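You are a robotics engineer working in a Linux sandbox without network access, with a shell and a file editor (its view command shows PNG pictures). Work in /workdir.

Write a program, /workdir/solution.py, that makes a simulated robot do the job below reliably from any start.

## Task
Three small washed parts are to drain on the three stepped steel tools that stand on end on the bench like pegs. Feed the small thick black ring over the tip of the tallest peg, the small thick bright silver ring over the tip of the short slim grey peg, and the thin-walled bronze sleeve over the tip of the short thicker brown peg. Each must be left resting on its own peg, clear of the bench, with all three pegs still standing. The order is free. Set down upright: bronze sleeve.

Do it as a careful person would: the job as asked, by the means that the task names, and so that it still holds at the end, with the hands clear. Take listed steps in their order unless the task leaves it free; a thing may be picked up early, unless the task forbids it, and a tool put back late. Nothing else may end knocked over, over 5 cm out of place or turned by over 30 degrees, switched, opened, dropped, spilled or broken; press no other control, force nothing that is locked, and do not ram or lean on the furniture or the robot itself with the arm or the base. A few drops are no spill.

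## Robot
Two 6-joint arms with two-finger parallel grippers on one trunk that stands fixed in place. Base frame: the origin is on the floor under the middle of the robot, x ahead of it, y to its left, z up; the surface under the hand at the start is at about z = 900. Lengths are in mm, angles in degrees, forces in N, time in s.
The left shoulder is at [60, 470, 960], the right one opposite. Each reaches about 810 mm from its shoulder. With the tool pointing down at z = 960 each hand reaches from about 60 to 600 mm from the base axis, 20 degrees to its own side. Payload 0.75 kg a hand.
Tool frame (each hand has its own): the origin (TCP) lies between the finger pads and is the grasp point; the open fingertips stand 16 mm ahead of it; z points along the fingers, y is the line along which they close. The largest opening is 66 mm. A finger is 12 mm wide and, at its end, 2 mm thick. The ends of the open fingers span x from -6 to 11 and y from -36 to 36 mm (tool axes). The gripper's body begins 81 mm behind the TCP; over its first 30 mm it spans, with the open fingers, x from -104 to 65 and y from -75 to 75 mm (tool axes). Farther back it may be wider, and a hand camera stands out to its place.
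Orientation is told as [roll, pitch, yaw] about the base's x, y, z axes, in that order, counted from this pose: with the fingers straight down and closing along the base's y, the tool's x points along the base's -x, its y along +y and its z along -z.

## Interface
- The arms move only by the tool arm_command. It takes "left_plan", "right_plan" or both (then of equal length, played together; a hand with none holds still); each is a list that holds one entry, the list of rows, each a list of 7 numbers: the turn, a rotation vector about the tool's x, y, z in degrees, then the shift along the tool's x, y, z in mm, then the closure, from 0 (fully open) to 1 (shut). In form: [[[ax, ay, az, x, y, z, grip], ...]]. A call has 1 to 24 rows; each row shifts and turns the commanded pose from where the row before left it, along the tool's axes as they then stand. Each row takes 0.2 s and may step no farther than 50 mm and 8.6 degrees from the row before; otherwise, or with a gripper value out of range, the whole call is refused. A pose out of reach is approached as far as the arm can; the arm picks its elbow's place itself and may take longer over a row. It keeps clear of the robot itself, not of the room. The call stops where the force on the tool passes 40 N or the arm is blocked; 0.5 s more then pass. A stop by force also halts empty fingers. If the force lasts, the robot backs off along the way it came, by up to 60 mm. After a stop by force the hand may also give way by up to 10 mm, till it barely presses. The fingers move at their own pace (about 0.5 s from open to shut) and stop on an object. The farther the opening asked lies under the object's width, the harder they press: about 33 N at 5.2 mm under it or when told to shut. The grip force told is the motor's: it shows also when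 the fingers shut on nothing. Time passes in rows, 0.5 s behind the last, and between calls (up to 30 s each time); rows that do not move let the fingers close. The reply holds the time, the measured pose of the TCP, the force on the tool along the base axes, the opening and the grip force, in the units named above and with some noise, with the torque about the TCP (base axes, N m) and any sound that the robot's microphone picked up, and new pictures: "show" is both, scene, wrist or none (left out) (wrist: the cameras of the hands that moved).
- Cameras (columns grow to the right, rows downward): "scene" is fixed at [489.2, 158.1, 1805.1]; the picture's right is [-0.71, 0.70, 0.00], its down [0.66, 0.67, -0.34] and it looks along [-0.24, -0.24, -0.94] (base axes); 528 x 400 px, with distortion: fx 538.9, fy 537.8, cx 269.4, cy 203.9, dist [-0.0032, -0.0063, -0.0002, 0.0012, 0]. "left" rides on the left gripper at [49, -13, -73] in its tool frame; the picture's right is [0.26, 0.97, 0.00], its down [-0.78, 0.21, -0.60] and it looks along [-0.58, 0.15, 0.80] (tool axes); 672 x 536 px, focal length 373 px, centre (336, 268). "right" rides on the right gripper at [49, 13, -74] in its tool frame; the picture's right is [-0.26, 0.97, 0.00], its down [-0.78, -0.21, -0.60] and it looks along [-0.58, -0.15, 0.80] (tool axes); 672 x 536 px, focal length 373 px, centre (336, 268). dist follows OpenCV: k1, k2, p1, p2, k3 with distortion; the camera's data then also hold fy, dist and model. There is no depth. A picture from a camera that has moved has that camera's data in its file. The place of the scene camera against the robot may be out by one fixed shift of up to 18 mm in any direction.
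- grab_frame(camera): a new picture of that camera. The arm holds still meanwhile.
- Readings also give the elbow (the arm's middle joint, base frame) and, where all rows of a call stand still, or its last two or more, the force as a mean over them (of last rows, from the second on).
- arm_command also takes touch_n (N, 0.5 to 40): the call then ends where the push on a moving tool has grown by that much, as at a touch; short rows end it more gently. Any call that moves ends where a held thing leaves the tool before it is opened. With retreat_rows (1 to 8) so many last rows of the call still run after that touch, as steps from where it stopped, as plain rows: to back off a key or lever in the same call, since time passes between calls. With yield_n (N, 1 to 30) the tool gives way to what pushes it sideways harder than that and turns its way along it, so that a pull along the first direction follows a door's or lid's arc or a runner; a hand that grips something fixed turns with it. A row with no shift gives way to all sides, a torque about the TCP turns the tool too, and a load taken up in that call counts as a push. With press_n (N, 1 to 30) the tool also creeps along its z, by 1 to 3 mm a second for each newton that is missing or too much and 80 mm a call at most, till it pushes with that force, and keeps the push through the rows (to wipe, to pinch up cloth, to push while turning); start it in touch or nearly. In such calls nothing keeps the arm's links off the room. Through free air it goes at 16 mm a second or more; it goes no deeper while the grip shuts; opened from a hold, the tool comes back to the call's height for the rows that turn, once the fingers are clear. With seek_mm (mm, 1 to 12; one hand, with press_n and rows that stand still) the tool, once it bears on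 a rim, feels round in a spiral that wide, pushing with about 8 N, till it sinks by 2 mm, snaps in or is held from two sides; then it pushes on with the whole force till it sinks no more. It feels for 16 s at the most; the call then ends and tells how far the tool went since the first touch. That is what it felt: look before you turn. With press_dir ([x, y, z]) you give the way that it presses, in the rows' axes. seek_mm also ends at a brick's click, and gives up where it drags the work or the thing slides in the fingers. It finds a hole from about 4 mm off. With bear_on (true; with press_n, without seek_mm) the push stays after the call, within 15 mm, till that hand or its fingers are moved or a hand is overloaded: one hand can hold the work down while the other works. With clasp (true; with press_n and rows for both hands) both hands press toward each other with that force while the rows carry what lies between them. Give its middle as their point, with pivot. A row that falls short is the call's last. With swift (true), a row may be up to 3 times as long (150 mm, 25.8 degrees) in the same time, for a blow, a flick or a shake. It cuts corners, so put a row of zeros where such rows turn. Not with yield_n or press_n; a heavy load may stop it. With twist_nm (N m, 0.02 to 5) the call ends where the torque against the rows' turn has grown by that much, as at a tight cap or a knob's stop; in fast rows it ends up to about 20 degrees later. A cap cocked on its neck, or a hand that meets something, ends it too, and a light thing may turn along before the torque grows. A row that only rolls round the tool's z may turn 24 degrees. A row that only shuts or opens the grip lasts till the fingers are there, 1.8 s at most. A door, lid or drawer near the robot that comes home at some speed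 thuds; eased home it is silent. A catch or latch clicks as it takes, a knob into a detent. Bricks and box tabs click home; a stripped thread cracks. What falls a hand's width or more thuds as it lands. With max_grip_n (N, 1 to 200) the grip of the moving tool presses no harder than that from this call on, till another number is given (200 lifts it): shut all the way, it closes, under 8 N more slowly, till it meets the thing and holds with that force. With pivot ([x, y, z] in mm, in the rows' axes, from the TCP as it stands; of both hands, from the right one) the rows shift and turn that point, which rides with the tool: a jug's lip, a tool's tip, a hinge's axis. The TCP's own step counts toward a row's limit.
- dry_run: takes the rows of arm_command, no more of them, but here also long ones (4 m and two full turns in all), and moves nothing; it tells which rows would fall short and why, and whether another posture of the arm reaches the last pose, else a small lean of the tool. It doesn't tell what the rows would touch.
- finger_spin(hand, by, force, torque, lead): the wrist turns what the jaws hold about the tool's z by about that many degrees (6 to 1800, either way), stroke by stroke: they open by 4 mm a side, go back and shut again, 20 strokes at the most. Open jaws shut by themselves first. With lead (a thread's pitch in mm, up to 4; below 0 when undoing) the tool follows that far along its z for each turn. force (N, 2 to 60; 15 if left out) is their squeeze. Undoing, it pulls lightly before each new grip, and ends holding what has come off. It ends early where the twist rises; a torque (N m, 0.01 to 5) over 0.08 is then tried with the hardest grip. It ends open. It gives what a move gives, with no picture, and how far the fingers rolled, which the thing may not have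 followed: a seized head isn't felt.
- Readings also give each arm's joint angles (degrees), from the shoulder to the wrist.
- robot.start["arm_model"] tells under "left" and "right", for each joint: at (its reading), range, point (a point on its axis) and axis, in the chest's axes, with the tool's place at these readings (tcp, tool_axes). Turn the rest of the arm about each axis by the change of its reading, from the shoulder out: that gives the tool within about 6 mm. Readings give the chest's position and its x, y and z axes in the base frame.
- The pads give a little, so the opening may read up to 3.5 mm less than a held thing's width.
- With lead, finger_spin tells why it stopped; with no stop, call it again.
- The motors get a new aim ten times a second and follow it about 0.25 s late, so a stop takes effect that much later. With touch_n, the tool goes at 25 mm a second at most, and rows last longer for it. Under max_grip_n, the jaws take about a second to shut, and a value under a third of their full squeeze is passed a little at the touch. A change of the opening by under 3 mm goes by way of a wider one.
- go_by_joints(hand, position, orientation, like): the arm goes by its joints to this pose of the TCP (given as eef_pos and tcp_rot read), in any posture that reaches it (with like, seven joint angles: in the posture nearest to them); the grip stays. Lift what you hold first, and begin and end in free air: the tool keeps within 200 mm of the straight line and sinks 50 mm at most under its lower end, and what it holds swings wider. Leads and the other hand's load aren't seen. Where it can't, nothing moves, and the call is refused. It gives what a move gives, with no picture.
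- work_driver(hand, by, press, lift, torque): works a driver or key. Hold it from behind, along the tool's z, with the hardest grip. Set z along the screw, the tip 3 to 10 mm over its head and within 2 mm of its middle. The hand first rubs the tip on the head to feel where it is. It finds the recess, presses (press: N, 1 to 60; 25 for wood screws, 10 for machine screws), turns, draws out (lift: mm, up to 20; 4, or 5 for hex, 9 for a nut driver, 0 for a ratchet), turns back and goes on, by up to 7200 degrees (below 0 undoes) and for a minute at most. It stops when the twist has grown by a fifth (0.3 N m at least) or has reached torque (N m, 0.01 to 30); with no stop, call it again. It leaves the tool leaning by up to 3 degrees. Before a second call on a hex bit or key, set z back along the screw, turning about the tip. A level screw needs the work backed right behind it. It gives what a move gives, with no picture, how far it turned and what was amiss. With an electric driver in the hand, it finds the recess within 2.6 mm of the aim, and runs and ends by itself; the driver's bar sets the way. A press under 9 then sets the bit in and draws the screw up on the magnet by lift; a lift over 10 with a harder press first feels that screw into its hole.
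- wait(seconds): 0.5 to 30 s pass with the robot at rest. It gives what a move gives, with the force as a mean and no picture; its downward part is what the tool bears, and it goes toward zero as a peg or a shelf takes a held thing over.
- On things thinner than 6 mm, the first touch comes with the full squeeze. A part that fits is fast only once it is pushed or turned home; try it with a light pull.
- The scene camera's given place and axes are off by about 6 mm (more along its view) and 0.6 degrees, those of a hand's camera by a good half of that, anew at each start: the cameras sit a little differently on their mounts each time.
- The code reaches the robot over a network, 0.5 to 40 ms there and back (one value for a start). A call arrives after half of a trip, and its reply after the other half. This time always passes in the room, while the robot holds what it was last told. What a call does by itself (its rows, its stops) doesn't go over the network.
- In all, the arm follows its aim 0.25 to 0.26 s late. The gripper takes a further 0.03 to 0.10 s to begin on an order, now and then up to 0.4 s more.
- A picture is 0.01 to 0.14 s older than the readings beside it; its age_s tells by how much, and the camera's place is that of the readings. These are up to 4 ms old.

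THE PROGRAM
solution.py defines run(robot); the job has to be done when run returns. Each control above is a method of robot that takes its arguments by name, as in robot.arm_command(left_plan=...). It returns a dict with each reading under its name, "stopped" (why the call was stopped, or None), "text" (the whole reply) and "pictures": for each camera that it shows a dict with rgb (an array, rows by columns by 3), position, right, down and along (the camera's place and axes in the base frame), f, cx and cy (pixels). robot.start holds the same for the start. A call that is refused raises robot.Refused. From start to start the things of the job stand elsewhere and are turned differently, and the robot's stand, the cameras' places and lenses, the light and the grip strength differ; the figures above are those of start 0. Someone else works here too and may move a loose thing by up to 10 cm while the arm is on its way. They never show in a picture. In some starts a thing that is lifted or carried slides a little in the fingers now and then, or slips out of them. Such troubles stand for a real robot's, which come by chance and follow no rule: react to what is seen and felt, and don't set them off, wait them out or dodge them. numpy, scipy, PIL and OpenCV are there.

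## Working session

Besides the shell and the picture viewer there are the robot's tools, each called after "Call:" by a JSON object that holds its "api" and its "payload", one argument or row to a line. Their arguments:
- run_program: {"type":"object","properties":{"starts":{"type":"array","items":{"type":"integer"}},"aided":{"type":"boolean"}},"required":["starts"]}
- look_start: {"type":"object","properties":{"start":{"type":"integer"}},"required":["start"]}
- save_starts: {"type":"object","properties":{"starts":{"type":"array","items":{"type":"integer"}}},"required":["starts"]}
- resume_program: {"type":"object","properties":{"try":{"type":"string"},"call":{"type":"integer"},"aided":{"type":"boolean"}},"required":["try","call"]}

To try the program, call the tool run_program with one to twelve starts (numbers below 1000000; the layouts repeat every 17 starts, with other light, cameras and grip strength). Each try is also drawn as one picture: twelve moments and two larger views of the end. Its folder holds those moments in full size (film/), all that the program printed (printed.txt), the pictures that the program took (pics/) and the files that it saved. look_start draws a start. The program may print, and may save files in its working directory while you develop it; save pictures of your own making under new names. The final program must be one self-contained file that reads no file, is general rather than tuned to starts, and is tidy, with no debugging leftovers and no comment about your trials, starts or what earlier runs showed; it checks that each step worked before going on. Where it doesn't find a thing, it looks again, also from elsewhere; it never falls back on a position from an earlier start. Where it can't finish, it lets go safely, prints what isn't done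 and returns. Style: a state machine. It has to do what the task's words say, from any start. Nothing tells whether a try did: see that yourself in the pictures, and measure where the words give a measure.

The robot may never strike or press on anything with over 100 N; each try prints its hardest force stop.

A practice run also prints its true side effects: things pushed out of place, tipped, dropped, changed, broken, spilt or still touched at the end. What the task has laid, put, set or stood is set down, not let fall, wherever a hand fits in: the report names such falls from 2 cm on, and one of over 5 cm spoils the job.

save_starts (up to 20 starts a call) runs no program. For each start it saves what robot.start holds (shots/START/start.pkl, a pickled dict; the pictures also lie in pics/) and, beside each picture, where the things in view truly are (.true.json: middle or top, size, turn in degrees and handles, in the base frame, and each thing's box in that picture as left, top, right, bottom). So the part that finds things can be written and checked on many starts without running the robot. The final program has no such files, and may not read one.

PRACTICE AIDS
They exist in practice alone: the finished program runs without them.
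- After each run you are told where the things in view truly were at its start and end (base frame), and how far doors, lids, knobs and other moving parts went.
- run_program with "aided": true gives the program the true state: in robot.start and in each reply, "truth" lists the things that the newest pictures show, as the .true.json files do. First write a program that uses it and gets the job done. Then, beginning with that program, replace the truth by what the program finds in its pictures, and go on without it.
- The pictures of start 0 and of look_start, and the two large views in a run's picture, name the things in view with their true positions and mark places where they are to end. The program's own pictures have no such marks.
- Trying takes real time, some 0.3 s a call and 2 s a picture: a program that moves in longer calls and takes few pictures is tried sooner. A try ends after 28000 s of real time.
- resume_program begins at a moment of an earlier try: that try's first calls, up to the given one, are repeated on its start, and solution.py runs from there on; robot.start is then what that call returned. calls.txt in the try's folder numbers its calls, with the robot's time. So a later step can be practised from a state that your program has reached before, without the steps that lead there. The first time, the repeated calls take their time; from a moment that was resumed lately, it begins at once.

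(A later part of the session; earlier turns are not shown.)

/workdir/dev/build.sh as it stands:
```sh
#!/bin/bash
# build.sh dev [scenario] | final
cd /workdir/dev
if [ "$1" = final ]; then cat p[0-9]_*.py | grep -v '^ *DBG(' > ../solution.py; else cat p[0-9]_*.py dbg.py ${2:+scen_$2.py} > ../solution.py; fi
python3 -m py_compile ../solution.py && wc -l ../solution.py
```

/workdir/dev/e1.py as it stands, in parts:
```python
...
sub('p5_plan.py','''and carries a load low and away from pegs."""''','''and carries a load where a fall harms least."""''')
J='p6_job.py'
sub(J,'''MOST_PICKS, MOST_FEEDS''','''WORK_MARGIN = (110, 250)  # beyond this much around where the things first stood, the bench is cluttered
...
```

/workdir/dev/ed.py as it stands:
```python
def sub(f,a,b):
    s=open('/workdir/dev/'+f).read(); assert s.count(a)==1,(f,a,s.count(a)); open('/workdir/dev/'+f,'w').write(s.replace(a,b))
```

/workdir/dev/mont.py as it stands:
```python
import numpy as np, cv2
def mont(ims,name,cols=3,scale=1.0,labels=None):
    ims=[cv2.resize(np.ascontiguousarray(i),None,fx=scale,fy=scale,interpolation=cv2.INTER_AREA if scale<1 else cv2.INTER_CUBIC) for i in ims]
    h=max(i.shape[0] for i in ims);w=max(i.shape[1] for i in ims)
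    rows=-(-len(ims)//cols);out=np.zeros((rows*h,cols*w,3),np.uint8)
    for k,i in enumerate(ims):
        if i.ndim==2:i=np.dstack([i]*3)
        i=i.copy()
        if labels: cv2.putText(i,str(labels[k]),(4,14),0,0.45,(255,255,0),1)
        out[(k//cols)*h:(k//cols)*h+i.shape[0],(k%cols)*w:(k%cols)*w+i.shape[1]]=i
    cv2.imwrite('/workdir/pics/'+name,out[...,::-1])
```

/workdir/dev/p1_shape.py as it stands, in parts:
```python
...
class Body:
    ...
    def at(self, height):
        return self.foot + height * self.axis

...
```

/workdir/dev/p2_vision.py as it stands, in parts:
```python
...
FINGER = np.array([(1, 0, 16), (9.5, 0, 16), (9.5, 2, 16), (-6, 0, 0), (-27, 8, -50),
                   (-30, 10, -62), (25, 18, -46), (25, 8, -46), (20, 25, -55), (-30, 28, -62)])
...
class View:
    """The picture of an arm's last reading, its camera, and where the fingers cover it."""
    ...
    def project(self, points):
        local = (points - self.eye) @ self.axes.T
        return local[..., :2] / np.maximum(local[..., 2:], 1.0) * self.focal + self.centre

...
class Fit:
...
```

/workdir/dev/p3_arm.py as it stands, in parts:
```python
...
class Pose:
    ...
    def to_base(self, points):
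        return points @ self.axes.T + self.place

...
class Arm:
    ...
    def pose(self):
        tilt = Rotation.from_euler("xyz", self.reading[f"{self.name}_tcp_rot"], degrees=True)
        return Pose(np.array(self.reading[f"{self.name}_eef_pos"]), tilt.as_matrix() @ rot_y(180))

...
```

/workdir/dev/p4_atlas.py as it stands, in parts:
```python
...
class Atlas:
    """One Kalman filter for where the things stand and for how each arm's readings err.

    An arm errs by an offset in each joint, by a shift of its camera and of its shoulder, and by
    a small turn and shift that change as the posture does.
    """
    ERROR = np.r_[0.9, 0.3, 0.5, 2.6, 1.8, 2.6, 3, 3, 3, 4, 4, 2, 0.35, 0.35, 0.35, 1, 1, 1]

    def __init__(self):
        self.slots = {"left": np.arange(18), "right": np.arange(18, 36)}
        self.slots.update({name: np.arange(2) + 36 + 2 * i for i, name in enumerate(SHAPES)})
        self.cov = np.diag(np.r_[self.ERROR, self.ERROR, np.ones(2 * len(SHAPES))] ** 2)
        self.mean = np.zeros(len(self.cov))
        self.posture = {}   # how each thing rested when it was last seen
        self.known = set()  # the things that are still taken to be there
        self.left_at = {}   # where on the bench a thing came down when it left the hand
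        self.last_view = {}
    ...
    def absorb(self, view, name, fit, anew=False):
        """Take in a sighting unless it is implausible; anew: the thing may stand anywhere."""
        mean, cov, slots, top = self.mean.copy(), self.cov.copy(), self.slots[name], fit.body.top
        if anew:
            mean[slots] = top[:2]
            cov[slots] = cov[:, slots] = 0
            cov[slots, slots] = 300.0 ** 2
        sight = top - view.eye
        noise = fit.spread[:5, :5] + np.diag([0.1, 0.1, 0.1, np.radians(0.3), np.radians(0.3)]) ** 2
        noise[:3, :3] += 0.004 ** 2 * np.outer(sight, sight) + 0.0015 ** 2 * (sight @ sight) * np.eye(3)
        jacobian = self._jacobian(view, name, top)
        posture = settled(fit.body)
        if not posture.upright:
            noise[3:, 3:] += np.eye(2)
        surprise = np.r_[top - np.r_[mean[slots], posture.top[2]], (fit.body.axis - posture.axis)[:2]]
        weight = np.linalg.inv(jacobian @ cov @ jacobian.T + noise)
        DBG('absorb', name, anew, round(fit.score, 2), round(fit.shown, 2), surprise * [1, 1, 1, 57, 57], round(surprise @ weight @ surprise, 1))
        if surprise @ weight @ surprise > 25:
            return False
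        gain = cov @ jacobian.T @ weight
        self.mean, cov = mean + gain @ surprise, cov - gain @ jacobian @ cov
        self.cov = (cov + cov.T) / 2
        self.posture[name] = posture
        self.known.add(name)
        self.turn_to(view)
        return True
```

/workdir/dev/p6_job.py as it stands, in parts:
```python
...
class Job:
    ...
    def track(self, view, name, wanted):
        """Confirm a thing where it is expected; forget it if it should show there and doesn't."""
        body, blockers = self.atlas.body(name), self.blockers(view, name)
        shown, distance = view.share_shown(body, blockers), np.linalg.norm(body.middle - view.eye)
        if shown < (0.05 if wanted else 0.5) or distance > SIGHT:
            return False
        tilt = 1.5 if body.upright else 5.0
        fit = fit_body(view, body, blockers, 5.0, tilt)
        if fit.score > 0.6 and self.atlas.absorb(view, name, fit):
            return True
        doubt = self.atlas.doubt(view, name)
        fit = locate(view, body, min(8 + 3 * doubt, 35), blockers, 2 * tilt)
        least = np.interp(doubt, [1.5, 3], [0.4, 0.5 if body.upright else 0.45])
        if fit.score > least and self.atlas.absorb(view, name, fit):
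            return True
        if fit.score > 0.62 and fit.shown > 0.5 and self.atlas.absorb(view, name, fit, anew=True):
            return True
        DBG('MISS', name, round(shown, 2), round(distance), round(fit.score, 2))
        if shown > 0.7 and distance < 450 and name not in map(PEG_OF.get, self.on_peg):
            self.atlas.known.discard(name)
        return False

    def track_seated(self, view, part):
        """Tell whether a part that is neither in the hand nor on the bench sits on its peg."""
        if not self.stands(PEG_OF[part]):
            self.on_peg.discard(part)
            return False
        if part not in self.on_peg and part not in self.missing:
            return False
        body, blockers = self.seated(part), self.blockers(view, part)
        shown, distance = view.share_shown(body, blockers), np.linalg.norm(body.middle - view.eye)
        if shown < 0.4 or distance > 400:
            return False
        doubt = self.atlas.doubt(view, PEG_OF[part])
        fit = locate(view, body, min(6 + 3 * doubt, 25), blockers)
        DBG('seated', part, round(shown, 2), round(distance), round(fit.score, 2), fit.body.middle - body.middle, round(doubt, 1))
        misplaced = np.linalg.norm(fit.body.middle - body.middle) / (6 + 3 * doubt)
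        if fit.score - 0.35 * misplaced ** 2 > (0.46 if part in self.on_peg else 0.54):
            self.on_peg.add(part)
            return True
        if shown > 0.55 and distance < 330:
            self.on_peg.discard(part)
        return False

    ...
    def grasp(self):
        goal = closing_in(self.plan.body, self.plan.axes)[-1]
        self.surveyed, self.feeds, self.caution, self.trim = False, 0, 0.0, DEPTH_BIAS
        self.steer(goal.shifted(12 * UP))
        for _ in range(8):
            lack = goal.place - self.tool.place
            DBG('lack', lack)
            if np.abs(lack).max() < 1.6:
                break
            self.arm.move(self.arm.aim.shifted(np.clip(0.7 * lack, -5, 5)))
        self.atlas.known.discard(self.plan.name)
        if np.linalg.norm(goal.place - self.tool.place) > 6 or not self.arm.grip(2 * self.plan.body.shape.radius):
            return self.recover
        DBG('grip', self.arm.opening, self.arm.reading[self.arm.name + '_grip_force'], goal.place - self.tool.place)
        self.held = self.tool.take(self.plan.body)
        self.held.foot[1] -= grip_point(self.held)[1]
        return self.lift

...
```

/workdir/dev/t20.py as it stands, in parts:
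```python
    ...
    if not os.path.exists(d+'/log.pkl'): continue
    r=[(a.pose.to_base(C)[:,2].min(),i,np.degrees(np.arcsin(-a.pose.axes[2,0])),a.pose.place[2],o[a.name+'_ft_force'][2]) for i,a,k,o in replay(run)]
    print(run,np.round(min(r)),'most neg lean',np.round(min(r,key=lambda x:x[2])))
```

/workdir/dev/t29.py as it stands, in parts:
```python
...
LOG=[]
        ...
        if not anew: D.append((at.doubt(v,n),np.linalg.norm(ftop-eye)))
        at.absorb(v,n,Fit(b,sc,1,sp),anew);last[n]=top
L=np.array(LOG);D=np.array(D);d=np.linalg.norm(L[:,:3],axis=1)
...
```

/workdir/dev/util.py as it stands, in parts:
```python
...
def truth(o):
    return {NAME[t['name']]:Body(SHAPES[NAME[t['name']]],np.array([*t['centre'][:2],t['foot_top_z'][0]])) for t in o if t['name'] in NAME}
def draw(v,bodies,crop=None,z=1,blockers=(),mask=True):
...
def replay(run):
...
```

```bash
cd /workdir/dev; python3 - <<'E'
s=open('t29.py').read().replace("        at.absorb(v,n,Fit(b,sc,1,sp),anew);last[n]=top","        ok=at.absorb(v,n,Fit(b,sc,1,sp),anew);last[n]=top\n        if not ok or (not anew and LOG[-1][5]>12): print(run,i,h,n,anew,round(sc,2),np.array(LOG[-1]),round(np.linalg.norm(ftop-eye)))")
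open('t29.py','w').write(s)
E
python3 t29.py
```

```text
012_start16 27 right black ring False 0.69 [-32.42 -71.28  -7.09  -0.25   5.54  82.1 ] 322
012_start16 217 left bronze sleeve False 0.74 [ 1.75 -5.97 -2.48  0.73 -4.17 12.5 ] 353
012_start16 219 left tall peg False 0.72 [ 6.86  0.72  0.77 -0.76  0.65 91.3 ] 174
012_start19 51 right silver ring False 0.78 [ 3.4  -0.34 -2.21  3.15  0.05 12.9 ] 248
016_start34 33 right tall peg False 0.68 [ 5.59  9.57 -0.47  1.93  3.3  15.7 ] 297
016_start41 29 right bronze sleeve False 0.78 [ 0.28 -3.58  3.02 -1.45  1.11 23.9 ] 129
016_start41 31 right bronze sleeve False 0.69 [-0.13  1.31 -2.93  0.55  0.72 17.  ] 102
017_start39 230 right grey peg False 0.64 [-12.75   1.54  44.69  -3.68  -1.73 160.  ] 96
017_start44 115 left black ring False 0.65 [ 1.21 -2.31 -2.39  1.67 -3.24 62.4 ] 113
017_start47 13 right bronze sleeve False 0.64 [-3.97 -1.26  3.26  2.64  1.38 40.2 ] 127
920 time 4.445740222930908
281 surprise mm [ 0.55  1.64  8.91 46.5 ] chi [  0.6    2.2   44.64 160.  ] 4 doubt [ 0.63  0.93  1.57 15.07]
639 surprise mm [ 1.7   5.11 19.63 78.63] chi [ 0.8   3.    9.39 82.1 ] 1 doubt [ 1.04  1.83  4.9  23.53]
```

```bash
cd /workdir/dev; cat > /tmp/e.py <<'E'
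import sys;sys.path.insert(0,'/workdir/dev')
from ed import sub
f='p4_atlas.py'
sub(f,'''            cov[slots] = cov[:, slots] = 0
            cov[slots, slots] = 300.0 ** 2
''','''            cov[slots] = cov[:, slots] = 0
        cov[slots, slots] += (300.0 if anew else 0.5) ** 2
''')
sub(f,'''        weight = np.linalg.inv(jacobian @ cov @ jacobian.T + noise)
''','''        expected = jacobian @ cov @ jacobian.T + noise
        rough = surprise @ np.linalg.solve(expected, surprise) > 15
        weight = np.linalg.inv(expected + rough * np.diag(self.MISFIT) ** 2)
''')
sub(f,"if surprise @ weight @ surprise > 25:","if surprise @ weight @ surprise > 22:")
sub(f,'''0.35, 1, 1, 1]
''','''0.35, 1, 1, 1]
    MISFIT = np.r_[1.0, 1.0, 1.0, 0.02, 0.02]  # of a fit that has taken one edge for its neighbour
''')
f='p6_job.py'
sub(f,"min(8 + 3 * doubt, 35)","min(8 + 4 * doubt, 35)")
sub(f,"np.interp(doubt, [1.5, 3],","np.interp(doubt, [1.2, 2.5],")
sub(f,"min(6 + 3 * doubt, 25)","min(6 + 4 * doubt, 25)")
sub(f,"/ (6 + 3 * doubt)","/ (6 + 4 * doubt)")
E
python3 /tmp/e.py; python3 t29.py; ./build.sh dev
```

```text
012_start16 27 right black ring False 0.69 [-32.25 -71.25  -7.09  -0.25   5.54  76.2 ] 322
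012_start16 217 left bronze sleeve False 0.74 [ 1.89 -6.03 -2.51  0.74 -4.17 12.4 ] 353
012_start16 219 left tall peg False 0.72 [ 7.12  1.08  0.73 -0.73  0.67 19.3 ] 174
012_start19 51 right silver ring False 0.78 [ 3.41 -0.3  -2.2   3.15  0.04 12.6 ] 248
016_start34 33 right tall peg False 0.68 [ 5.47  9.34 -0.45  1.93  3.3  14.8 ] 297
017_start39 230 right grey peg False 0.64 [-12.71   1.43  44.69  -3.7   -1.73  94.3 ] 96
017_start44 115 left black ring False 0.65 [ 1.22 -2.29 -2.38  1.68 -3.22 14.9 ] 113
017_start47 13 right bronze sleeve False 0.64 [-3.97 -1.26  3.26  2.64  1.38 14.3 ] 127
920 time 4.664360761642456
281 surprise mm [ 0.57  1.63  8.92 46.48] chi [ 0.6   2.1  14.42 94.3 ] 1 doubt [ 0.64  0.97  1.63 15.1 ]
639 surprise mm [ 1.72  5.3  19.42 78.52] chi [ 0.8   3.2   9.42 76.2 ] 1 doubt [ 1.21  1.92  4.96 23.57]
1542 ../solution.py
```

Call:
{"api": "run_program", "payload": {
  "starts": [39,44,51,52,53,54,55,56],
  "aided": true
}}

```text
start 39: the program ran to its end; ended at 194 s after 150 calls; force stops 0; side effects: none; picture: runs/018_start39/film.png
truly, at the start (base frame, mm): dark spacer middle [426.0, 121.0, 913.0], turned 156.0 degrees; stepped mandrel middle [417.0, -76.0, 980.0], turned -169.0 degrees; steel spacer middle [269.0, -106.0, 914.0], turned -11.0 degrees; puller collet middle [301.0, -287.0, 945.0], turned 166.0 degrees; bronze bush middle [390.0, -300.0, 922.0], turned -133.0 degrees; bush driver middle [426.0, -380.0, 946.0], turned 5.0 degrees; red shop rag middle [346.0, 521.0, 901.0], its own corners [[247.0, 610.0, 901.0], [257.0, 428.0, 901.0], [442.0, 440.0, 902.0], [430.0, 622.0, 901.0]], 92% lying open; inspection cover middle [350.0, 310.0, 904.0], turned -90.0 degrees; gauge needle middle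 [602.0, 417.0, 1063.0], turned to -0.0 degrees (shut 0.0, open 270.0); oil seal middle [530.0, 530.0, 926.0], slid to 0.0 (shut 0.0, open 8.0); seal carrier middle [530.0, 530.0, 912.0], turned -90.0 degrees; gauge lifter middle [630.0, 391.0, 1011.0], slid to -0.0 (shut 0.0, open 20.0); pliers handle middle [491.0, -212.0, 906.0], turned to -0.0 degrees (shut 0.0, open 14.0); circlip pliers middle [521.0, -231.0, 905.0], turned -90.0 degrees; wire brush middle [330.0, 820.0, 920.0], turned -90.0 degrees; press ram middle [680.0, 630.0, 1148.0], slid to 0.0 (shut 0.0, open 85.0)
truly, at the end (base frame, mm): dark spacer middle [418.0, -76.0, 1023.0], turned 157.0 degrees; stepped mandrel middle [417.0, -76.0, 980.0], turned -169.0 degrees; steel spacer middle [301.0, -287.0, 975.0], turned -82.0 degrees; puller collet middle [301.0, -287.0, 945.0], turned 166.0 degrees; bronze bush middle [426.0, -380.0, 994.0], turned -98.0 degrees; bush driver middle [426.0, -380.0, 946.0], turned 5.0 degrees; inspection cover middle [350.0, 310.0, 904.0], turned -90.0 degrees; bolted input shaft middle [635.0, -584.0, 1112.0], turned to 0.0 degrees (shut 0.0, open 360.0)
truly, parts that move: gauge needle turns from 0 (shut) to 270 (open) degrees: -0 at the start, -0 to -0 on the way, -0 at the end; oil seal slides from 0 (shut) to 8 (open) mm: 0 at the start, 0 to 0 on the way, 0 at the end; gauge lifter slides from 0 (shut) to 20 (open) mm: -0 at the start, -0 to -0 on the way, -0 at the end; pliers handle turns from 0 (shut) to 14 (open) degrees: -0 at the start, -0 to -0 on the way, -0 at the end; press ram slides from 0 (shut) to 85 (open) mm: 0 at the start, 0 to 0 on the way, 0 at the end; bolted input shaft turns from 0 (shut) to 360 (open) degrees: 0 at the start, 0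 to 0 on the way, 0 at the end; hosed input shaft turns from 0 (shut) to 360 (open) degrees: -0 at the start, -0 to -0 on the way, -0 at the end
real 201 cpu 20

start 44: the program ran to its end; ended at 195 s after 144 calls; force stops 0; side effects: none; picture: runs/018_start44/film.png
truly, at the start (base frame, mm): dark spacer middle [380.0, 93.0, 913.0], turned 2.0 degrees; stepped mandrel middle [430.0, 7.0, 980.0], turned 23.0 degrees; steel spacer middle [351.0, -111.0, 914.0], turned 80.0 degrees; puller collet middle [451.0, -107.0, 945.0], turned 107.0 degrees; bronze bush middle [256.0, -182.0, 922.0], turned -41.0 degrees; bush driver middle [341.0, -187.0, 946.0], turned -24.0 degrees; red shop rag middle [346.0, 571.0, 901.0], its own corners [[248.0, 660.0, 901.0], [257.0, 478.0, 901.0], [442.0, 490.0, 902.0], [430.0, 672.0, 901.0]], 92% lying open; inspection cover middle [350.0, 360.0, 904.0], turned -90.0 degrees; gauge needle middle [602.0, 467.0, 1063.0], turned to -0.0 degrees (shut 0.0, open 270.0); pliers handle middle [491.0, -163.0, 906.0], turned to -0.0 degrees (shut 0.0, open 14.0); oil seal middle [530.0, 580.0, 926.0], slid to 0.0 (shut 0.0, open 8.0); seal carrier middle [530.0, 580.0, 912.0], turned -90.0 degrees; gauge lifter middle [630.0, 441.0, 1011.0], slid to -0.0 (shut 0.0, open 20.0); circlip pliers middle [521.0, -181.0, 905.0], turned -90.0 degrees; neutral switch middle [589.0, -247.0, 910.0], turned -135.0 degrees; soak pan middle [565.0, 285.0, 925.0], turned -90.0 degrees
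truly, at the end (base frame, mm): dark spacer middle [431.0, 6.0, 1023.0], turned 18.0 degrees; stepped mandrel middle [430.0, 7.0, 980.0], turned 23.0 degrees; steel spacer middle [451.0, -106.0, 975.0], turned 168.0 degrees; puller collet middle [451.0, -107.0, 945.0], turned 107.0 degrees; bronze bush middle [341.0, -187.0, 994.0], turned -13.0 degrees; bush driver middle [341.0, -187.0, 946.0], turned -24.0 degrees; inspection cover middle [350.0, 360.0, 904.0], turned -90.0 degrees; bolted input shaft middle [634.0, -535.0, 1112.0], turned to 0.0 degrees (shut 0.0, open 360.0)
truly, parts that move: gauge needle turns from 0 (shut) to 270 (open) degrees: -0 at the start, -0 to -0 on the way, -0 at the end; pliers handle turns from 0 (shut) to 14 (open) degrees: -0 at the start, -0 to -0 on the way, -0 at the end; oil seal slides from 0 (shut) to 8 (open) mm: 0 at the start, 0 to 0 on the way, 0 at the end; gauge lifter slides from 0 (shut) to 20 (open) mm: -0 at the start, -0 to -0 on the way, -0 at the end; press ram slides from 0 (shut) to 85 (open) mm: 0 at the start, 0 to 0 on the way, 0 at the end; bolted input shaft turns from 0 (shut) to 360 (open) degrees: 0 at the start, 0 to 0 on the way, 0 at the end; hosed input shaft turns from 0 (shut) to 360 (open) degrees: -0 at the start, -0 to -0 on the way, -0 at the end
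real 201 cpu 21

start 51: the program ran to its end; ended at 260 s after 177 calls; force stops 0; side effects: none; picture: runs/018_start51/film.png
truly, at the start (base frame, mm): dark spacer middle [350.0, 167.0, 913.0], turned -74.0 degrees; stepped mandrel middle [353.0, 68.0, 980.0], turned -156.0 degrees; steel spacer middle [321.0, -27.0, 914.0], turned 150.0 degrees; puller collet middle [421.0, -11.0, 945.0], turned -61.0 degrees; bronze bush middle [274.0, -121.0, 922.0], turned 27.0 degrees; bush driver middle [438.0, -183.0, 946.0], turned 37.0 degrees; inspection cover middle [350.0, 310.0, 904.0], turned -90.0 degrees; pliers handle middle [491.0, -212.0, 906.0], turned to -0.0 degrees (shut 0.0, open 14.0); circlip pliers middle [521.0, -231.0, 905.0], turned -90.0 degrees; soak pan middle [565.0, 235.0, 925.0], turned -90.0 degrees
truly, at the end (base frame, mm): dark spacer middle [353.0, 67.0, 1023.0], turned -85.0 degrees; stepped mandrel middle [353.0, 68.0, 980.0], turned -156.0 degrees; steel spacer middle [420.0, -10.0, 975.0], turned 159.0 degrees; puller collet middle [421.0, -11.0, 945.0], turned -61.0 degrees; bronze bush middle [439.0, -183.0, 994.0], turned 11.0 degrees; bush driver middle [438.0, -183.0, 946.0], turned 37.0 degrees; inspection cover middle [350.0, 310.0, 904.0], turned -90.0 degrees; bolted input shaft middle [635.0, -584.0, 1112.0], turned to 0.0 degrees (shut 0.0, open 360.0)
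truly, parts that move: pliers handle turns from 0 (shut) to 14 (open) degrees: -0 at the start, -0 to -0 on the way, -0 at the end; bolted input shaft turns from 0 (shut) to 360 (open) degrees: 0 at the start, 0 to 0 on the way, 0 at the end; oil seal slides from 0 (shut) to 8 (open) mm: 0 at the start, 0 to 0 on the way, 0 at the end; gauge lifter slides from 0 (shut) to 20 (open) mm: -0 at the start, -0 to -0 on the way, -0 at the end; gauge needle turns from 0 (shut) to 270 (open) degrees: -0 at the start, -0 to -0 on the way, -0 at the end; hosed input shaft turns from 0 (shut) to 360 (open) degrees: -0 at the start, -0 to -0 on the way, -0 at the end
Interrupted in 'lift': the fingers have lost their load
real 250 cpu 29

start 52: the program ran to its end; ended at 216 s after 155 calls; force stops 0; side effects: none; picture: runs/018_start52/film.png
truly, at the start (base frame, mm): dark spacer middle [341.0, 176.0, 913.0], turned 133.0 degrees; stepped mandrel middle [497.0, 7.0, 980.0], turned 176.0 degrees; steel spacer middle [302.0, 7.0, 914.0], turned -119.0 degrees; puller collet middle [396.0, 1.0, 945.0], turned -2.0 degrees; bronze bush middle [369.0, -175.0, 922.0], turned 170.0 degrees; bush driver middle [429.0, -103.0, 946.0], turned 123.0 degrees; red shop rag middle [396.0, 521.0, 901.0], its own corners [[297.0, 610.0, 901.0], [307.0, 428.0, 901.0], [492.0, 440.0, 902.0], [480.0, 622.0, 901.0]], 92% lying open; inspection cover middle [400.0, 310.0, 904.0], turned -90.0 degrees; gauge needle middle [652.0, 417.0, 1063.0], turned to -0.0 degrees (shut 0.0, open 270.0); oil seal middle [580.0, 530.0, 926.0], slid to 0.0 (shut 0.0, open 8.0); seal carrier middle [580.0, 530.0, 912.0], turned -90.0 degrees; pliers handle middle [541.0, -212.0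, 906.0], turned to -0.0 degrees (shut 0.0, open 14.0); wire brush middle [380.0, 820.0, 920.0], turned -90.0 degrees; circlip pliers middle [571.0, -231.0, 905.0], turned -90.0 degrees; gauge lifter middle [680.0, 391.0, 1011.0], slid to -0.0 (shut 0.0, open 20.0)
truly, at the end (base frame, mm): dark spacer middle [497.0, 7.0, 1023.0], turned 73.0 degrees; stepped mandrel middle [497.0, 7.0, 980.0], turned 176.0 degrees; steel spacer middle [397.0, 1.0, 975.0], turned -121.0 degrees; puller collet middle [396.0, 1.0, 945.0], turned -2.0 degrees; bronze bush middle [431.0, -104.0, 994.0], turned 159.0 degrees; bush driver middle [429.0, -103.0, 946.0], turned 123.0 degrees; inspection cover middle [400.0, 310.0, 904.0], turned -90.0 degrees
truly, parts that move: gauge needle turns from 0 (shut) to 270 (open) degrees: -0 at the start, -0 to -0 on the way, -0 at the end; oil seal slides from 0 (shut) to 8 (open) mm: 0 at the start, 0 to 0 on the way, 0 at the end; pliers handle turns from 0 (shut) to 14 (open) degrees: -0 at the start, -0 to -0 on the way, -0 at the end; gauge lifter slides from 0 (shut) to 20 (open) mm: -0 at the start, -0 to -0 on the way, -0 at the end; bolted input shaft turns from 0 (shut) to 360 (open) degrees: 0 at the start, 0 to 0 on the way, 0 at the end; hosed input shaft turns from 0 (shut) to 360 (open) degrees: -0 at the start, -0 to -0 on the way, -0 at the end
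real 221 cpu 27

start 53: the program ran to its end; ended at 224 s after 163 calls; force stops 0; side effects: none; picture: runs/018_start53/film.png
truly, at the start (base frame, mm): dark spacer middle [286.0, -120.0, 913.0], turned -62.0 degrees; stepped mandrel middle [353.0, -11.0, 980.0], turned -43.0 degrees; steel spacer middle [451.0, -246.0, 914.0], turned -87.0 degrees; puller collet middle [415.0, -160.0, 945.0], turned 35.0 degrees; bronze bush middle [283.0, -364.0, 922.0], turned 169.0 degrees; bush driver middle [367.0, -465.0, 946.0], turned -73.0 degrees; red shop rag middle [346.0, 471.0, 901.0], its own corners [[247.0, 560.0, 901.0], [257.0, 378.0, 901.0], [442.0, 390.0, 902.0], [430.0, 572.0, 901.0]], 92% lying open; gauge needle middle [602.0, 367.0, 1063.0], turned to -0.0 degrees (shut 0.0, open 270.0); oil seal middle [530.0, 480.0, 926.0], slid to 0.0 (shut 0.0, open 8.0); inspection cover middle [350.0, 260.0, 904.0], turned -90.0 degrees; seal carrier middle [530.0, 480.0, 912.0], turned -90.0 degrees; pliers handle middle [491.0, -263.0, 906.0], turned to -0.0 degrees (shut 0.0, open 14.0); wire brush middle [330.0, 770.0, 920.0], turned -90.0 degrees; circlip pliers middle [521.0, -281.0, 905.0], turned -90.0 degrees; gauge lifter middle [630.0, 341.0, 1011.0], slid to -0.0 (shut 0.0, open 20.0); press ram middle [680.0, 580.0, 1148.0], slid to 0.0 (shut 0.0, open 85.0)
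truly, at the end (base frame, mm): dark spacer middle [353.0, -12.0, 1023.0], turned -97.0 degrees; stepped mandrel middle [353.0, -11.0, 980.0], turned -43.0 degrees; steel spacer middle [416.0, -160.0, 975.0], turned -110.0 degrees; puller collet middle [415.0, -160.0, 945.0], turned 35.0 degrees; bronze bush middle [367.0, -466.0, 994.0], turned -173.0 degrees; bush driver middle [367.0, -465.0, 946.0], turned -73.0 degrees; bolted input shaft middle [634.0, -635.0, 1112.0], turned to 0.0 degrees (shut 0.0, open 360.0)
truly, parts that move: gauge needle turns from 0 (shut) to 270 (open) degrees: -0 at the start, -0 to -0 on the way, -0 at the end; oil seal slides from 0 (shut) to 8 (open) mm: 0 at the start, 0 to 0 on the way, 0 at the end; pliers handle turns from 0 (shut) to 14 (open) degrees: -0 at the start, -0 to 0.7 on the way, -0 at the end; gauge lifter slides from 0 (shut) to 20 (open) mm: -0 at the start, -0 to -0 on the way, -0 at the end; press ram slides from 0 (shut) to 85 (open) mm: 0 at the start, 0 to 0 on the way, 0 at the end; bolted input shaft turns from 0 (shut) to 360 (open) degrees: 0 at the start, 0 to 0 on the way, 0 at the end; hosed input shaft turns from 0 (shut) to 360 (open) degrees: -0 at the start, -0 to -0 on the way, -0 at the end
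real 217 cpu 22

start 54: the program ran to its end; ended at 196 s after 149 calls; force stops 0; side effects: none; picture: runs/018_start54/film.png
truly, at the start (base frame, mm): dark spacer middle [368.0, 96.0, 913.0], turned -139.0 degrees; stepped mandrel middle [263.0, -12.0, 980.0], turned -84.0 degrees; steel spacer middle [448.0, -152.0, 914.0], turned -48.0 degrees; puller collet middle [428.0, -69.0, 945.0], turned -149.0 degrees; bronze bush middle [346.0, -358.0, 922.0], turned 26.0 degrees; bush driver middle [427.0, -256.0, 946.0], turned 141.0 degrees; red shop rag middle [346.0, 521.0, 901.0], its own corners [[248.0, 610.0, 901.0], [257.0, 428.0, 901.0], [442.0, 440.0, 902.0], [430.0, 622.0, 901.0]], 92% lying open; inspection cover middle [350.0, 310.0, 904.0], turned -90.0 degrees; gauge needle middle [602.0, 417.0, 1063.0], turned to -0.0 degrees (shut 0.0, open 270.0); oil seal middle [530.0, 530.0, 926.0], slid to 0.0 (shut 0.0, open 8.0); pliers handle middle [491.0, -213.0, 906.0], turned to -0.0 degrees (shut 0.0, open 14.0); seal carrier middle [530.0, 530.0, 912.0], turned -90.0 degrees; circlip pliers middle [521.0, -231.0, 905.0], turned -90.0 degrees; gauge lifter middle [630.0, 391.0, 1011.0], slid to -0.0 (shut 0.0, open 20.0); neutral switch middle [589.0, -297.0, 910.0], turned -135.0 degrees; breather middle [592.0, -317.0, 907.0], turned 37.0 degrees
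truly, at the end (base frame, mm): dark spacer middle [263.0, -13.0, 1023.0], turned -151.0 degrees; stepped mandrel middle [263.0, -12.0, 980.0], turned -84.0 degrees; steel spacer middle [428.0, -69.0, 975.0], turned -110.0 degrees; puller collet middle [428.0, -69.0, 945.0], turned -149.0 degrees; bronze bush middle [427.0, -257.0, 994.0], turned 113.0 degrees; bush driver middle [427.0, -256.0, 946.0], turned 141.0 degrees; inspection cover middle [350.0, 310.0, 904.0], turned -90.0 degrees; bolted input shaft middle [634.0, -585.0, 1112.0], turned to 0.0 degrees (shut 0.0, open 360.0)
truly, parts that move: gauge needle turns from 0 (shut) to 270 (open) degrees: -0 at the start, -0 to -0 on the way, -0 at the end; oil seal slides from 0 (shut) to 8 (open) mm: 0 at the start, 0 to 0 on the way, 0 at the end; pliers handle turns from 0 (shut) to 14 (open) degrees: -0 at the start, -0 to -0 on the way, -0 at the end; gauge lifter slides from 0 (shut) to 20 (open) mm: -0 at the start, -0 to -0 on the way, -0 at the end; press ram slides from 0 (shut) to 85 (open) mm: 0 at the start, 0 to 0 on the way, 0 at the end; bolted input shaft turns from 0 (shut) to 360 (open) degrees: 0 at the start, 0 to 0 on the way, 0 at the end
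real 191 cpu 17

start 55: the program ran to its end; ended at 183 s after 141 calls; force stops 0; side effects: none; picture: runs/018_start55/film.png
truly, at the start (base frame, mm): dark spacer middle [350.0, 114.0, 913.0], turned -45.0 degrees; stepped mandrel middle [451.0, 40.0, 980.0], turned 106.0 degrees; steel spacer middle [332.0, -42.0, 914.0], turned -90.0 degrees; puller collet middle [444.0, -270.0, 945.0], turned 45.0 degrees; bronze bush middle [311.0, -235.0, 922.0], turned 160.0 degrees; bush driver middle [413.0, -371.0, 946.0], turned 74.0 degrees; red shop rag middle [346.0, 521.0, 901.0], its own corners [[248.0, 610.0, 901.0], [257.0, 428.0, 901.0], [442.0, 440.0, 902.0], [430.0, 622.0, 901.0]], 92% lying open; inspection cover middle [350.0, 310.0, 904.0], turned -90.0 degrees; gauge needle middle [602.0, 417.0, 1063.0], turned to -0.0 degrees (shut 0.0, open 270.0); pliers handle middle [491.0, -213.0, 906.0], turned to -0.0 degrees (shut 0.0, open 14.0); oil seal middle [530.0, 530.0, 926.0], slid to 0.0 (shut 0.0, open 8.0); seal carrier middle [530.0, 530.0, 912.0], turned -90.0 degrees; circlip pliers middle [521.0, -231.0, 905.0], turned -90.0 degrees; gauge lifter middle [630.0, 391.0, 1011.0], slid to -0.0 (shut 0.0, open 20.0); wire brush middle [330.0, 820.0, 920.0], turned -90.0 degrees; neutral switch middle [589.0, -297.0, 910.0], turned -135.0 degrees
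truly, at the end (base frame, mm): dark spacer middle [451.0, 40.0, 1023.0], turned -23.0 degrees; stepped mandrel middle [451.0, 40.0, 980.0], turned 106.0 degrees; steel spacer middle [444.0, -270.0, 975.0], turned -121.0 degrees; puller collet middle [444.0, -270.0, 945.0], turned 45.0 degrees; bronze bush middle [412.0, -371.0, 994.0], turned -167.0 degrees; bush driver middle [413.0, -371.0, 946.0], turned 74.0 degrees; red shop rag middle [346.0, 521.0, 901.0], its own corners [[248.0, 610.0, 901.0], [257.0, 428.0, 901.0], [442.0, 440.0, 902.0], [430.0, 622.0, 901.0]], 92% lying open; inspection cover middle [350.0, 310.0, 904.0], turned -90.0 degrees; bolted input shaft middle [634.0, -585.0, 1112.0], turned to 0.0 degrees (shut 0.0, open 360.0)
truly, parts that move: gauge needle turns from 0 (shut) to 270 (open) degrees: -0 at the start, -0 to -0 on the way, -0 at the end; pliers handle turns from 0 (shut) to 14 (open) degrees: -0 at the start, -0 to -0 on the way, -0 at the end; oil seal slides from 0 (shut) to 8 (open) mm: 0 at the start, 0 to 0 on the way, 0 at the end; gauge lifter slides from 0 (shut) to 20 (open) mm: -0 at the start, -0 to -0 on the way, -0 at the end; press ram slides from 0 (shut) to 85 (open) mm: 0 at the start, 0 to 0 on the way, 0 at the end; bolted input shaft turns from 0 (shut) to 360 (open) degrees: 0 at the start, 0 to 0 on the way, 0 at the end; hosed input shaft turns from 0 (shut) to 360 (open) degrees: -0 at the start, -0 to -0 on the way, -0 at the end
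real 182 cpu 16

start 56: the program ran to its end; ended at 220 s after 163 calls; force stops 0; side effects: none; picture: runs/018_start56/film.png
truly, at the start (base frame, mm): dark spacer middle [426.0, 121.0, 913.0], turned 156.0 degrees; stepped mandrel middle [417.0, -76.0, 980.0], turned -169.0 degrees; steel spacer middle [269.0, -106.0, 914.0], turned -11.0 degrees; puller collet middle [301.0, -287.0, 945.0], turned 166.0 degrees; bronze bush middle [390.0, -300.0, 922.0], turned -133.0 degrees; bush driver middle [426.0, -380.0, 946.0], turned 5.0 degrees; red shop rag middle [346.0, 521.0, 901.0], its own corners [[248.0, 610.0, 901.0], [257.0, 428.0, 901.0], [442.0, 440.0, 902.0], [430.0, 622.0, 901.0]], 92% lying open; inspection cover middle [350.0, 310.0, 904.0], turned -90.0 degrees; gauge needle middle [602.0, 417.0, 1063.0], turned to -0.0 degrees (shut 0.0, open 270.0); pliers handle middle [491.0, -213.0, 906.0], turned to -0.0 degrees (shut 0.0, open 14.0); oil seal middle [530.0, 530.0, 926.0], slid to 0.0 (shut 0.0, open 8.0); seal carrier middle [530.0, 530.0, 912.0], turned -90.0 degrees; circlip pliers middle [521.0, -231.0, 905.0], turned -90.0 degrees; gauge lifter middle [630.0, 391.0, 1011.0], slid to -0.0 (shut 0.0, open 20.0); neutral switch middle [589.0, -297.0, 910.0], turned -135.0 degrees; breather middle [592.0, -317.0, 907.0], turned 37.0 degrees
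truly, at the end (base frame, mm): dark spacer middle [416.0, -75.0, 1023.0], turned 158.0 degrees; stepped mandrel middle [417.0, -76.0, 980.0], turned -169.0 degrees; steel spacer middle [301.0, -287.0, 975.0], turned -82.0 degrees; puller collet middle [301.0, -287.0, 945.0], turned 166.0 degrees; bronze bush middle [427.0, -380.0, 994.0], turned 83.0 degrees; bush driver middle [426.0, -380.0, 946.0], turned 5.0 degrees; inspection cover middle [350.0, 310.0, 904.0], turned -90.0 degrees; bolted input shaft middle [634.0, -585.0, 1112.0], turned to 0.0 degrees (shut 0.0, open 360.0)
truly, parts that move: gauge needle turns from 0 (shut) to 270 (open) degrees: -0 at the start, -0 to -0 on the way, -0 at the end; pliers handle turns from 0 (shut) to 14 (open) degrees: -0 at the start, -0 to -0 on the way, -0 at the end; oil seal slides from 0 (shut) to 8 (open) mm: 0 at the start, 0 to 0 on the way, 0 at the end; gauge lifter slides from 0 (shut) to 20 (open) mm: -0 at the start, -0 to -0 on the way, -0 at the end; bolted input shaft turns from 0 (shut) to 360 (open) degrees: 0 at the start, 0 to 0 on the way, 0 at the end; press ram slides from 0 (shut) to 85 (open) mm: 0 at the start, 0 to 0 on the way, 0 at the end; hosed input shaft turns from 0 (shut) to 360 (open) degrees: -0 at the start, -0 to -0 on the way, -0 at the end
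real 228 cpu 21
```

```bash
cd /workdir/dev; ./rep.sh 018; cp ../solution.py /workdir/dev/good_018.py.txt
```

```text
== 018_start39

  15 silver ring right 1.2 24 True arr(33,2) [entry 0.9 on 0.9 end -28.7 pegtilt 0 held 0.79] 
  55 black ring right 4.0 48 True arr(24,1) [entry 1.1 on 1.6 end -49.4 pegtilt 0 held 0.63] 
  107 bronze sleeve right 5.7 4 True arr(31,4) [entry 0.9 on 0.9 end -21.7 pegtilt 0 held 0.71] survey@145
== 018_start44

  15 bronze sleeve right 1.0 24 True arr(27,2) [entry 0.6 on 0.8 end -21.3 pegtilt 0 held 0.74] 
  52 black ring left 1.5 40 True arr(36,3) [entry 0.5 on 1.3 end -48.5 pegtilt 0 held 0.71] 
  101 silver ring right 7.1 28 True arr(27,6) [entry 0.9 on 0.9 end -30.7 pegtilt 0 held 0.79] survey@141
== 018_start51

  15 black ring left 0.1 28 True MISS(black 1.0 150 0.07)@20 survey@20 adopt(black 0.78 427,228 )@22 
  24 bronze sleeve right 0.1 24 True arr(26,4) [entry 0.7 on 1.0 end -20.4 pegtilt 0 held 0.74] 
  63 silver ring right 0.4 32 True recover@77 survey@78 adopt(silver 0.93 322,-36 )@80 
  83 black ring left 1.0 28 True arr(30,4) [entry 0.4 on 0.6 end -48.9 pegtilt 0 held 0.7] 
  131 silver ring right 1.4 32 True arr(36,6) [entry 0.6 on 0.8 end -29.2 pegtilt 0 held 0.76] survey@172
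== 018_start52
MISS(silver 0.67 553 0.34)@11 adopt(bronze 0.8 408,-172 )@11 adopt(brown 0.69 469,-112 )@11 adopt(tall 0.67 493,3 )@15 
  15 bronze sleeve right 0.0 28 True MISS(bronze 1.0 153 0.19)@19 survey@19 adopt(bronze 1.0 424,-176 )@21 
  23 silver ring right 0.2 32 True arr(25,3) [entry 1.2 on 1.2 end -30.7 pegtilt 0 held 0.83] 
  61 bronze sleeve right 1.1 28 True arr(26,4) [entry 0.5 on 1.6 end -20.0 pegtilt 0 held 0.74] 
  101 black ring left 5.3 48 True arr(29,2) [entry 1.3 on 1.3 end -50.9 pegtilt 0 held 0.61] survey@149
== 018_start53

  13 silver ring right 0.1 28 True recover@24 survey@25 adopt(silver 0.94 454,-240 )@27 
  33 black ring right 0.7 32 True arr(32,6) [entry 0.9 on 1.0 end -48.9 pegtilt 0 held 0.72] 
  80 silver ring right 1.3 28 True arr(29,3) [entry 0.3 on 1.0 end -30.5 pegtilt 0 held 0.79] 
  118 bronze sleeve right 4.2 28 True arr(25,5) [entry 0.4 on 0.9 end -19.6 pegtilt 0 held 0.79] survey@156
== 018_start54

  13 black ring left 0.1 32 True arr(33,2) [entry 0.1 on 1.1 end -48.1 pegtilt 0 held 0.76] 
  65 bronze sleeve right 1.7 28 True arr(30,6) [entry 0.5 on 0.7 end -20.4 pegtilt 0 held 0.7] 
  103 silver ring right 8.2 20 True arr(29,2) [entry 0.6 on 0.7 end -28.9 pegtilt 0 held 0.78] survey@144
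== 018_start55

  13 silver ring right 0.0 28 True arr(26,1) [entry 0.3 on 0.7 end -29.9 pegtilt 0 held 0.74] 
  48 bronze sleeve right 1.3 24 True arr(31,3) [entry 1.1 on 1.2 end -21.5 pegtilt 0 held 0.73] 
  84 black ring left 1.7 40 True arr(35,4) [entry 0.6 on 0.8 end -50.3 pegtilt 0 held 0.71] survey@135
== 018_start56

  15 silver ring right 1.2 24 True arr(33,2) [entry 0.6 on 1.3 end -29.4 pegtilt 0 held 0.77] 
  53 black ring right 4.4 48 True arr(24,0) [entry 1.0 on 2.4 end -50.0 pegtilt 0 held 0.6] 
  93 bronze sleeve right 5.7 4 True lower@106 
  119 bronze sleeve right 4.5 20 True arr(30,3) [entry 1.2 on 1.2 end -22.0 pegtilt 0 held 0.67] survey@158
```

```bash
cd /workdir/dev; awk '$1>=13 && $1<=28' ../runs/018_start53/dbg.txt | cut -c1-150; cat t9.py; python3 t9.py 018_start53 15 17 19 27; awk '$1>=82 && $1<=94' ../runs/018_start53/dbg.txt | grep -v absorb| cut -c1-150
```

```text
13 absorb black ring False 0.81 1.0 [-5.7 -4.2 -1.1 -0.3 -0.5] 1.8
13 absorb tall peg False 0.66 1.0 [-0.6 -1.4  0.2 -0.2  0.1] 0.3
13 absorb silver ring False 0.82 1.0 [-0.9 -0.3  0.2 -0.1 -0. ] 0.1
13 adopt grey peg 0.77 [ 411.6 -166.6  948.9] [-0.  0.  1.] True
13 absorb grey peg True 0.77 0.95 [ 0.   0.   3.3 -1.   0.3] 1.0
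13 STATE choose
13 PLAN silver ring right 0.1 28 True
13 STATE approach
15 absorb silver ring False 0.88 0.97 [-3.8 -2.5 -1.2 -0.3 -0. ] 2.3
15 absorb grey peg False 0.52 0.61 [-0.6 -2.   1.8 -0.1 -0.1] 0.8
17 absorb silver ring False 0.88 1.0 [-1.   0.3 -0.7 -0.1 -0.1] 1.6
19 absorb silver ring False 0.86 1.0 [-0.3 -0.1 -0.3  0.1  0. ] 0.7
19 STATE grasp
20 lack [ -0.4  -1.  -12.8]
21 lack [-0.2 -0.9 -7.1]
22 lack [ 0.5 -0.9 -1.7]
23 lack [ 0.7 -0.8 -0.1]
24 STATE recover
25 STATE survey
27 absorb brown peg False 0.76 0.84 [-0.6  2.9  2.7 -0.3 -0.1] 2.4
27 absorb black ring False 0.82 1.0 [-0.6  0.6  1.6 -0.3 -0.2] 0.9
27 adopt silver ring 0.94 [ 453.8 -240.5  916.4] [0. 0. 1.] True
27 absorb silver ring True 0.85 1.0 [0.  0.  2.2 0.1 0.2] 0.4
from util import *
s=sys.argv[1];idx=[int(a) for a in sys.argv[2:]]
st,L=pickle.load(open(f'/workdir/runs/{s}/log.pkl','rb'))
ims=[list(L[i-1][1]['pictures'].values())[0]['rgb'] for i in idx]
mont([(255*(np.asarray(i)/255.)**.7).astype('uint8') for i in ims],'v.png',3,0.7,[str(i) for i in idx])
86 STATE grasp
87 lack [  0.3   0.6 -11.7]
88 lack [-1.  -0.6 -6.7]
89 lack [-0.2 -0.5 -2.2]
90 lack [-0.4 -0.4 -1.9]
91 lack [-0.6 -0.6 -1.6]
92 lack [-0.7 -0.8 -1.6]
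93 grip 42.2 33.3 [-1.3 -0.7 -1.1]
93 STATE lift
```

View /workdir/pics/v.png

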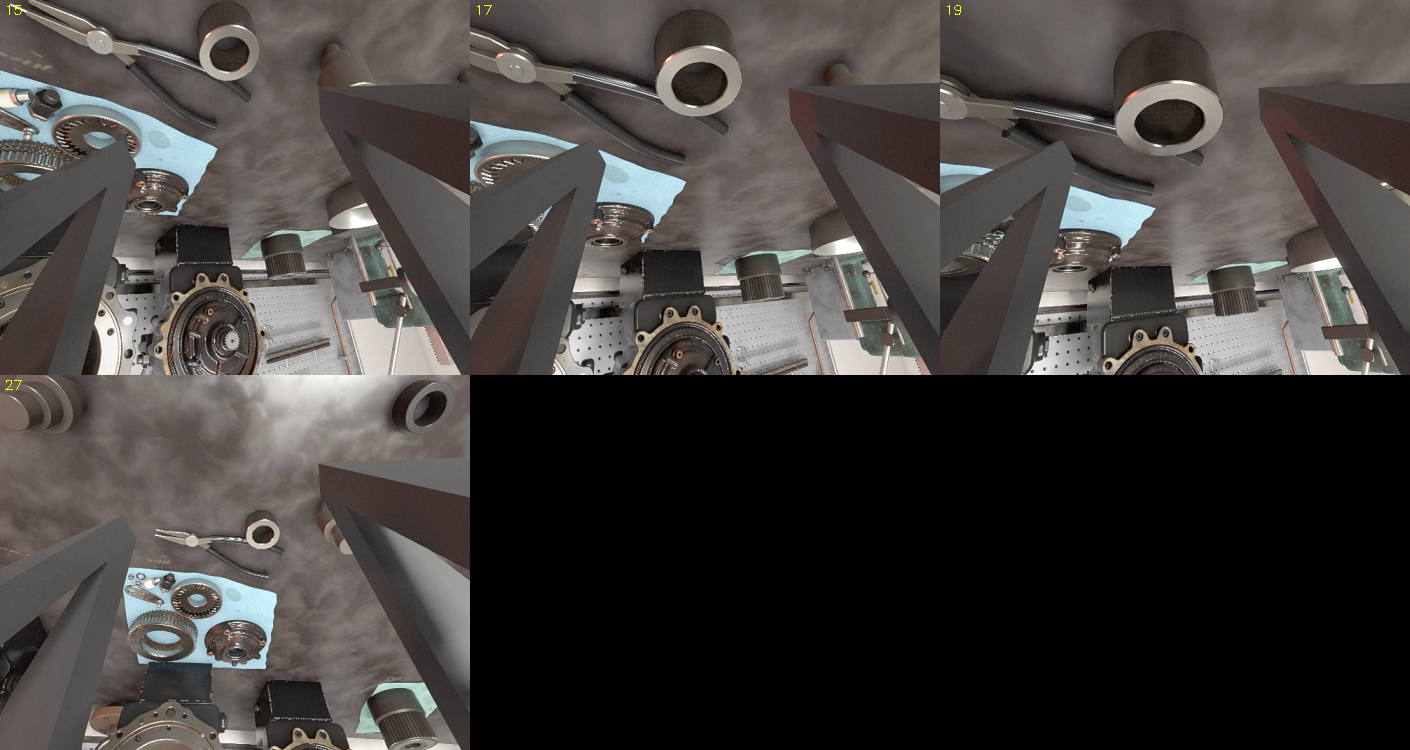

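```bash
cd /workdir/dev; cat > t30.py <<'E'
from util import *
for i,a,k,o in replay(sys.argv[1]):
    if int(sys.argv[2])<=i<=int(sys.argv[3]):
        print(i,a.pose.place,o[a.name+'_width'],o[a.name+'_grip_force'],o[a.name+'_ft_force'],[(t['name'],t['centre'],t.get('foot_top_z'),t.get('tilt')) for t in o.get('truth',[]) if o.get('pictures') and any(w in t['name'] for w in sys.argv[4:])])
E
python3 t30.py 018_start53 19 27 pliers steel; python3 t30.py 018_start53 86 95 pliers steel; grep -h " grip " ../runs/01[678]_*/dbg.txt | awk '{print $3}' | sort -n | uniq -c | tr '\n' ';'
```

```text
19 [ 438.4 -260.   957.7] 66.0 0.1 [2.6, 0.1, 7.6] [('steel spacer', [451.0, -246.0, 914.0], [900.0, 928.0], 0), ('pliers handle', [491.0, -263.0, 906.0], None, None), ('circlip pliers', [521.0, -281.0, 905.0], [898.0, 912.0], 0)]
20 [ 441.8 -253.4  940.3] 66.0 0.1 [3.0, 1.1, 7.0] []
21 [ 441.6 -253.4  934.6] 66.0 0.1 [3.0, 0.8, 7.0] []
22 [ 440.8 -253.4  929.2] 66.0 0.0 [2.0, 1.0, 7.3] []
23 [ 440.6 -253.5  927.6] 66.0 0.0 [2.5, 1.8, 7.1] []
24 [ 440.6 -253.6  927.3] 29.0 0.1 [-0.1, 1.7, 5.7] []
25 [ 440.6 -254.3  926.5] 66.0 0.1 [1.2, -0.1, 5.6] []
26 [ 339.9 -312.5 1150.4] 66.0 0.1 [11.9, 5.8, 10.6] []
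27 [ 339.7 -312.4 1148.1] 66.0 0.0 [14.0, 7.7, 11.6] [('steel spacer', [460.0, -234.0, 914.0], [900.0, 928.0], 0), ('pliers handle', [493.0, -262.0, 906.0], None, None), ('circlip pliers', [522.0, -281.0, 905.0], [898.0, 912.0], 0)]
86 [ 453.3 -252.7  955.7] 66.0 0.0 [1.6, 0.9, 7.4] [('steel spacer', [460.0, -234.0, 914.0], [900.0, 928.0], 0), ('pliers handle', [493.0, -262.0, 906.0], None, None), ('circlip pliers', [522.0, -281.0, 905.0], [898.0, 912.0], 0)]
87 [ 454.1 -245.7  937.2] 66.0 0.0 [3.5, 0.2, 6.5] []
88 [ 455.4 -244.5  932.1] 66.0 0.2 [3.3, -0.2, 6.6] []
89 [ 454.5 -244.6  927.6] 65.8 0.1 [2.8, -0.4, 8.3] []
90 [ 454.7 -244.7  927.3] 65.6 0.0 [4.3, 0.7, 11.5] []
91 [ 454.8 -244.5  927. ] 65.6 0.1 [6.4, 0.5, 13.6] []
92 [ 455.  -244.3  926.9] 65.6 0.0 [6.7, 1.2, 13.9] []
93 [ 455.5 -244.5  926.4] 42.2 33.3 [7.0, 0.6, 10.9] []
94 [ 449.4 -246.6  956.4] 42.2 33.0 [0.0, -0.2, -11.2] []
95 [ 449.1 -246.7  957.3] 42.2 32.9 [1.1, 0.3, -12.6] [('steel spacer', [453.0, -237.0, 944.0], [929.0, 959.0], 2), ('pliers handle', [487.0, -259.0, 906.0], None, None), ('circlip pliers', [509.0, -287.0, 905.0], [898.0, 912.0], 0)]
      2 36.0;      5 36.1;      1 36.2;      3 36.3;      3 36.4;      1 36.6;      1 37.0;      2 37.1;      1 37.7;      1 37.8;      2 38.4;      1 38.5;      1 38.6;      1 38.8;      1 38.9;      1 39.0;      1 39.1;      1 41.0;      5 41.9;      3 42.0;      1 42.1;      3 42.2;      2 42.4;      2 42.5;      2 42.8;     11 42.9;      2 43.0;      4 43.2;      2 43.3;      4 43.4;      6 43.5;      2 43.6;      1 44.0;      3 44.1;      1 44.3;      1 44.7;      2 44.9;      1 45.2;      1 45.4;      1 45.8;      1 45.9;      3 46.2;      1 46.3;
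```

```bash
cd /workdir/dev; grep -A3 " grip " ../runs/018_start53/dbg.txt | cut -c1-150; python3 t9.py 018_start53 19 86 95 >/dev/null; cp ../pics/v.png ../pics/v2.png; python3 - <<'E'
from util import *
ims=[];lab=[]
for r in ['018_start53','018_start39','018_start55','018_start56','018_start52','018_start54']:
    for i,a,k,o in replay(r):
        if a.name=='right' and o.get('pictures') and 41<a.opening<42.7:
            v=View(a);im=(255*(v.rgb/255.)**.7).astype('uint8')
            for s in (1,-1):
                for p in v.project(v.pose.to_base((FINGER[:4]+[0,a.opening/2,0])*[1,s,1])): cv2.circle(im,tuple(p.astype(int).tolist()),3,(0,255,0),-1)
            ims.append(im);lab.append(f'{r} {i}');break
mont(ims,'v.png',3,0.7,lab)
E
sed -n 24p ../runs/018_start53/calls.txt | cut -c1-400
```

```text
43 grip 43.3 33.3 [ 0.  -0.8 -1.2]
43 STATE lift
45 held 0.87 0.69 [13.8  0.5 21. ] [-30.2   0.2 -48.7]
45 STATE carry
--
93 grip 42.2 33.3 [-1.3 -0.7 -1.1]
93 STATE lift
95 held 0.79 0.68 [14.9  0.4 21.4] [-27.7  -0.4 -50.2]
95 STATE carry
--
129 grip 36.1 33.4 [-1.   0.2 -0.3]
129 STATE lift
131 held 0.82 0.66 [17.7 -3.5 28.4] [-27.4   0.  -50.3]
131 STATE carry
24 46.2 s arm_command
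```

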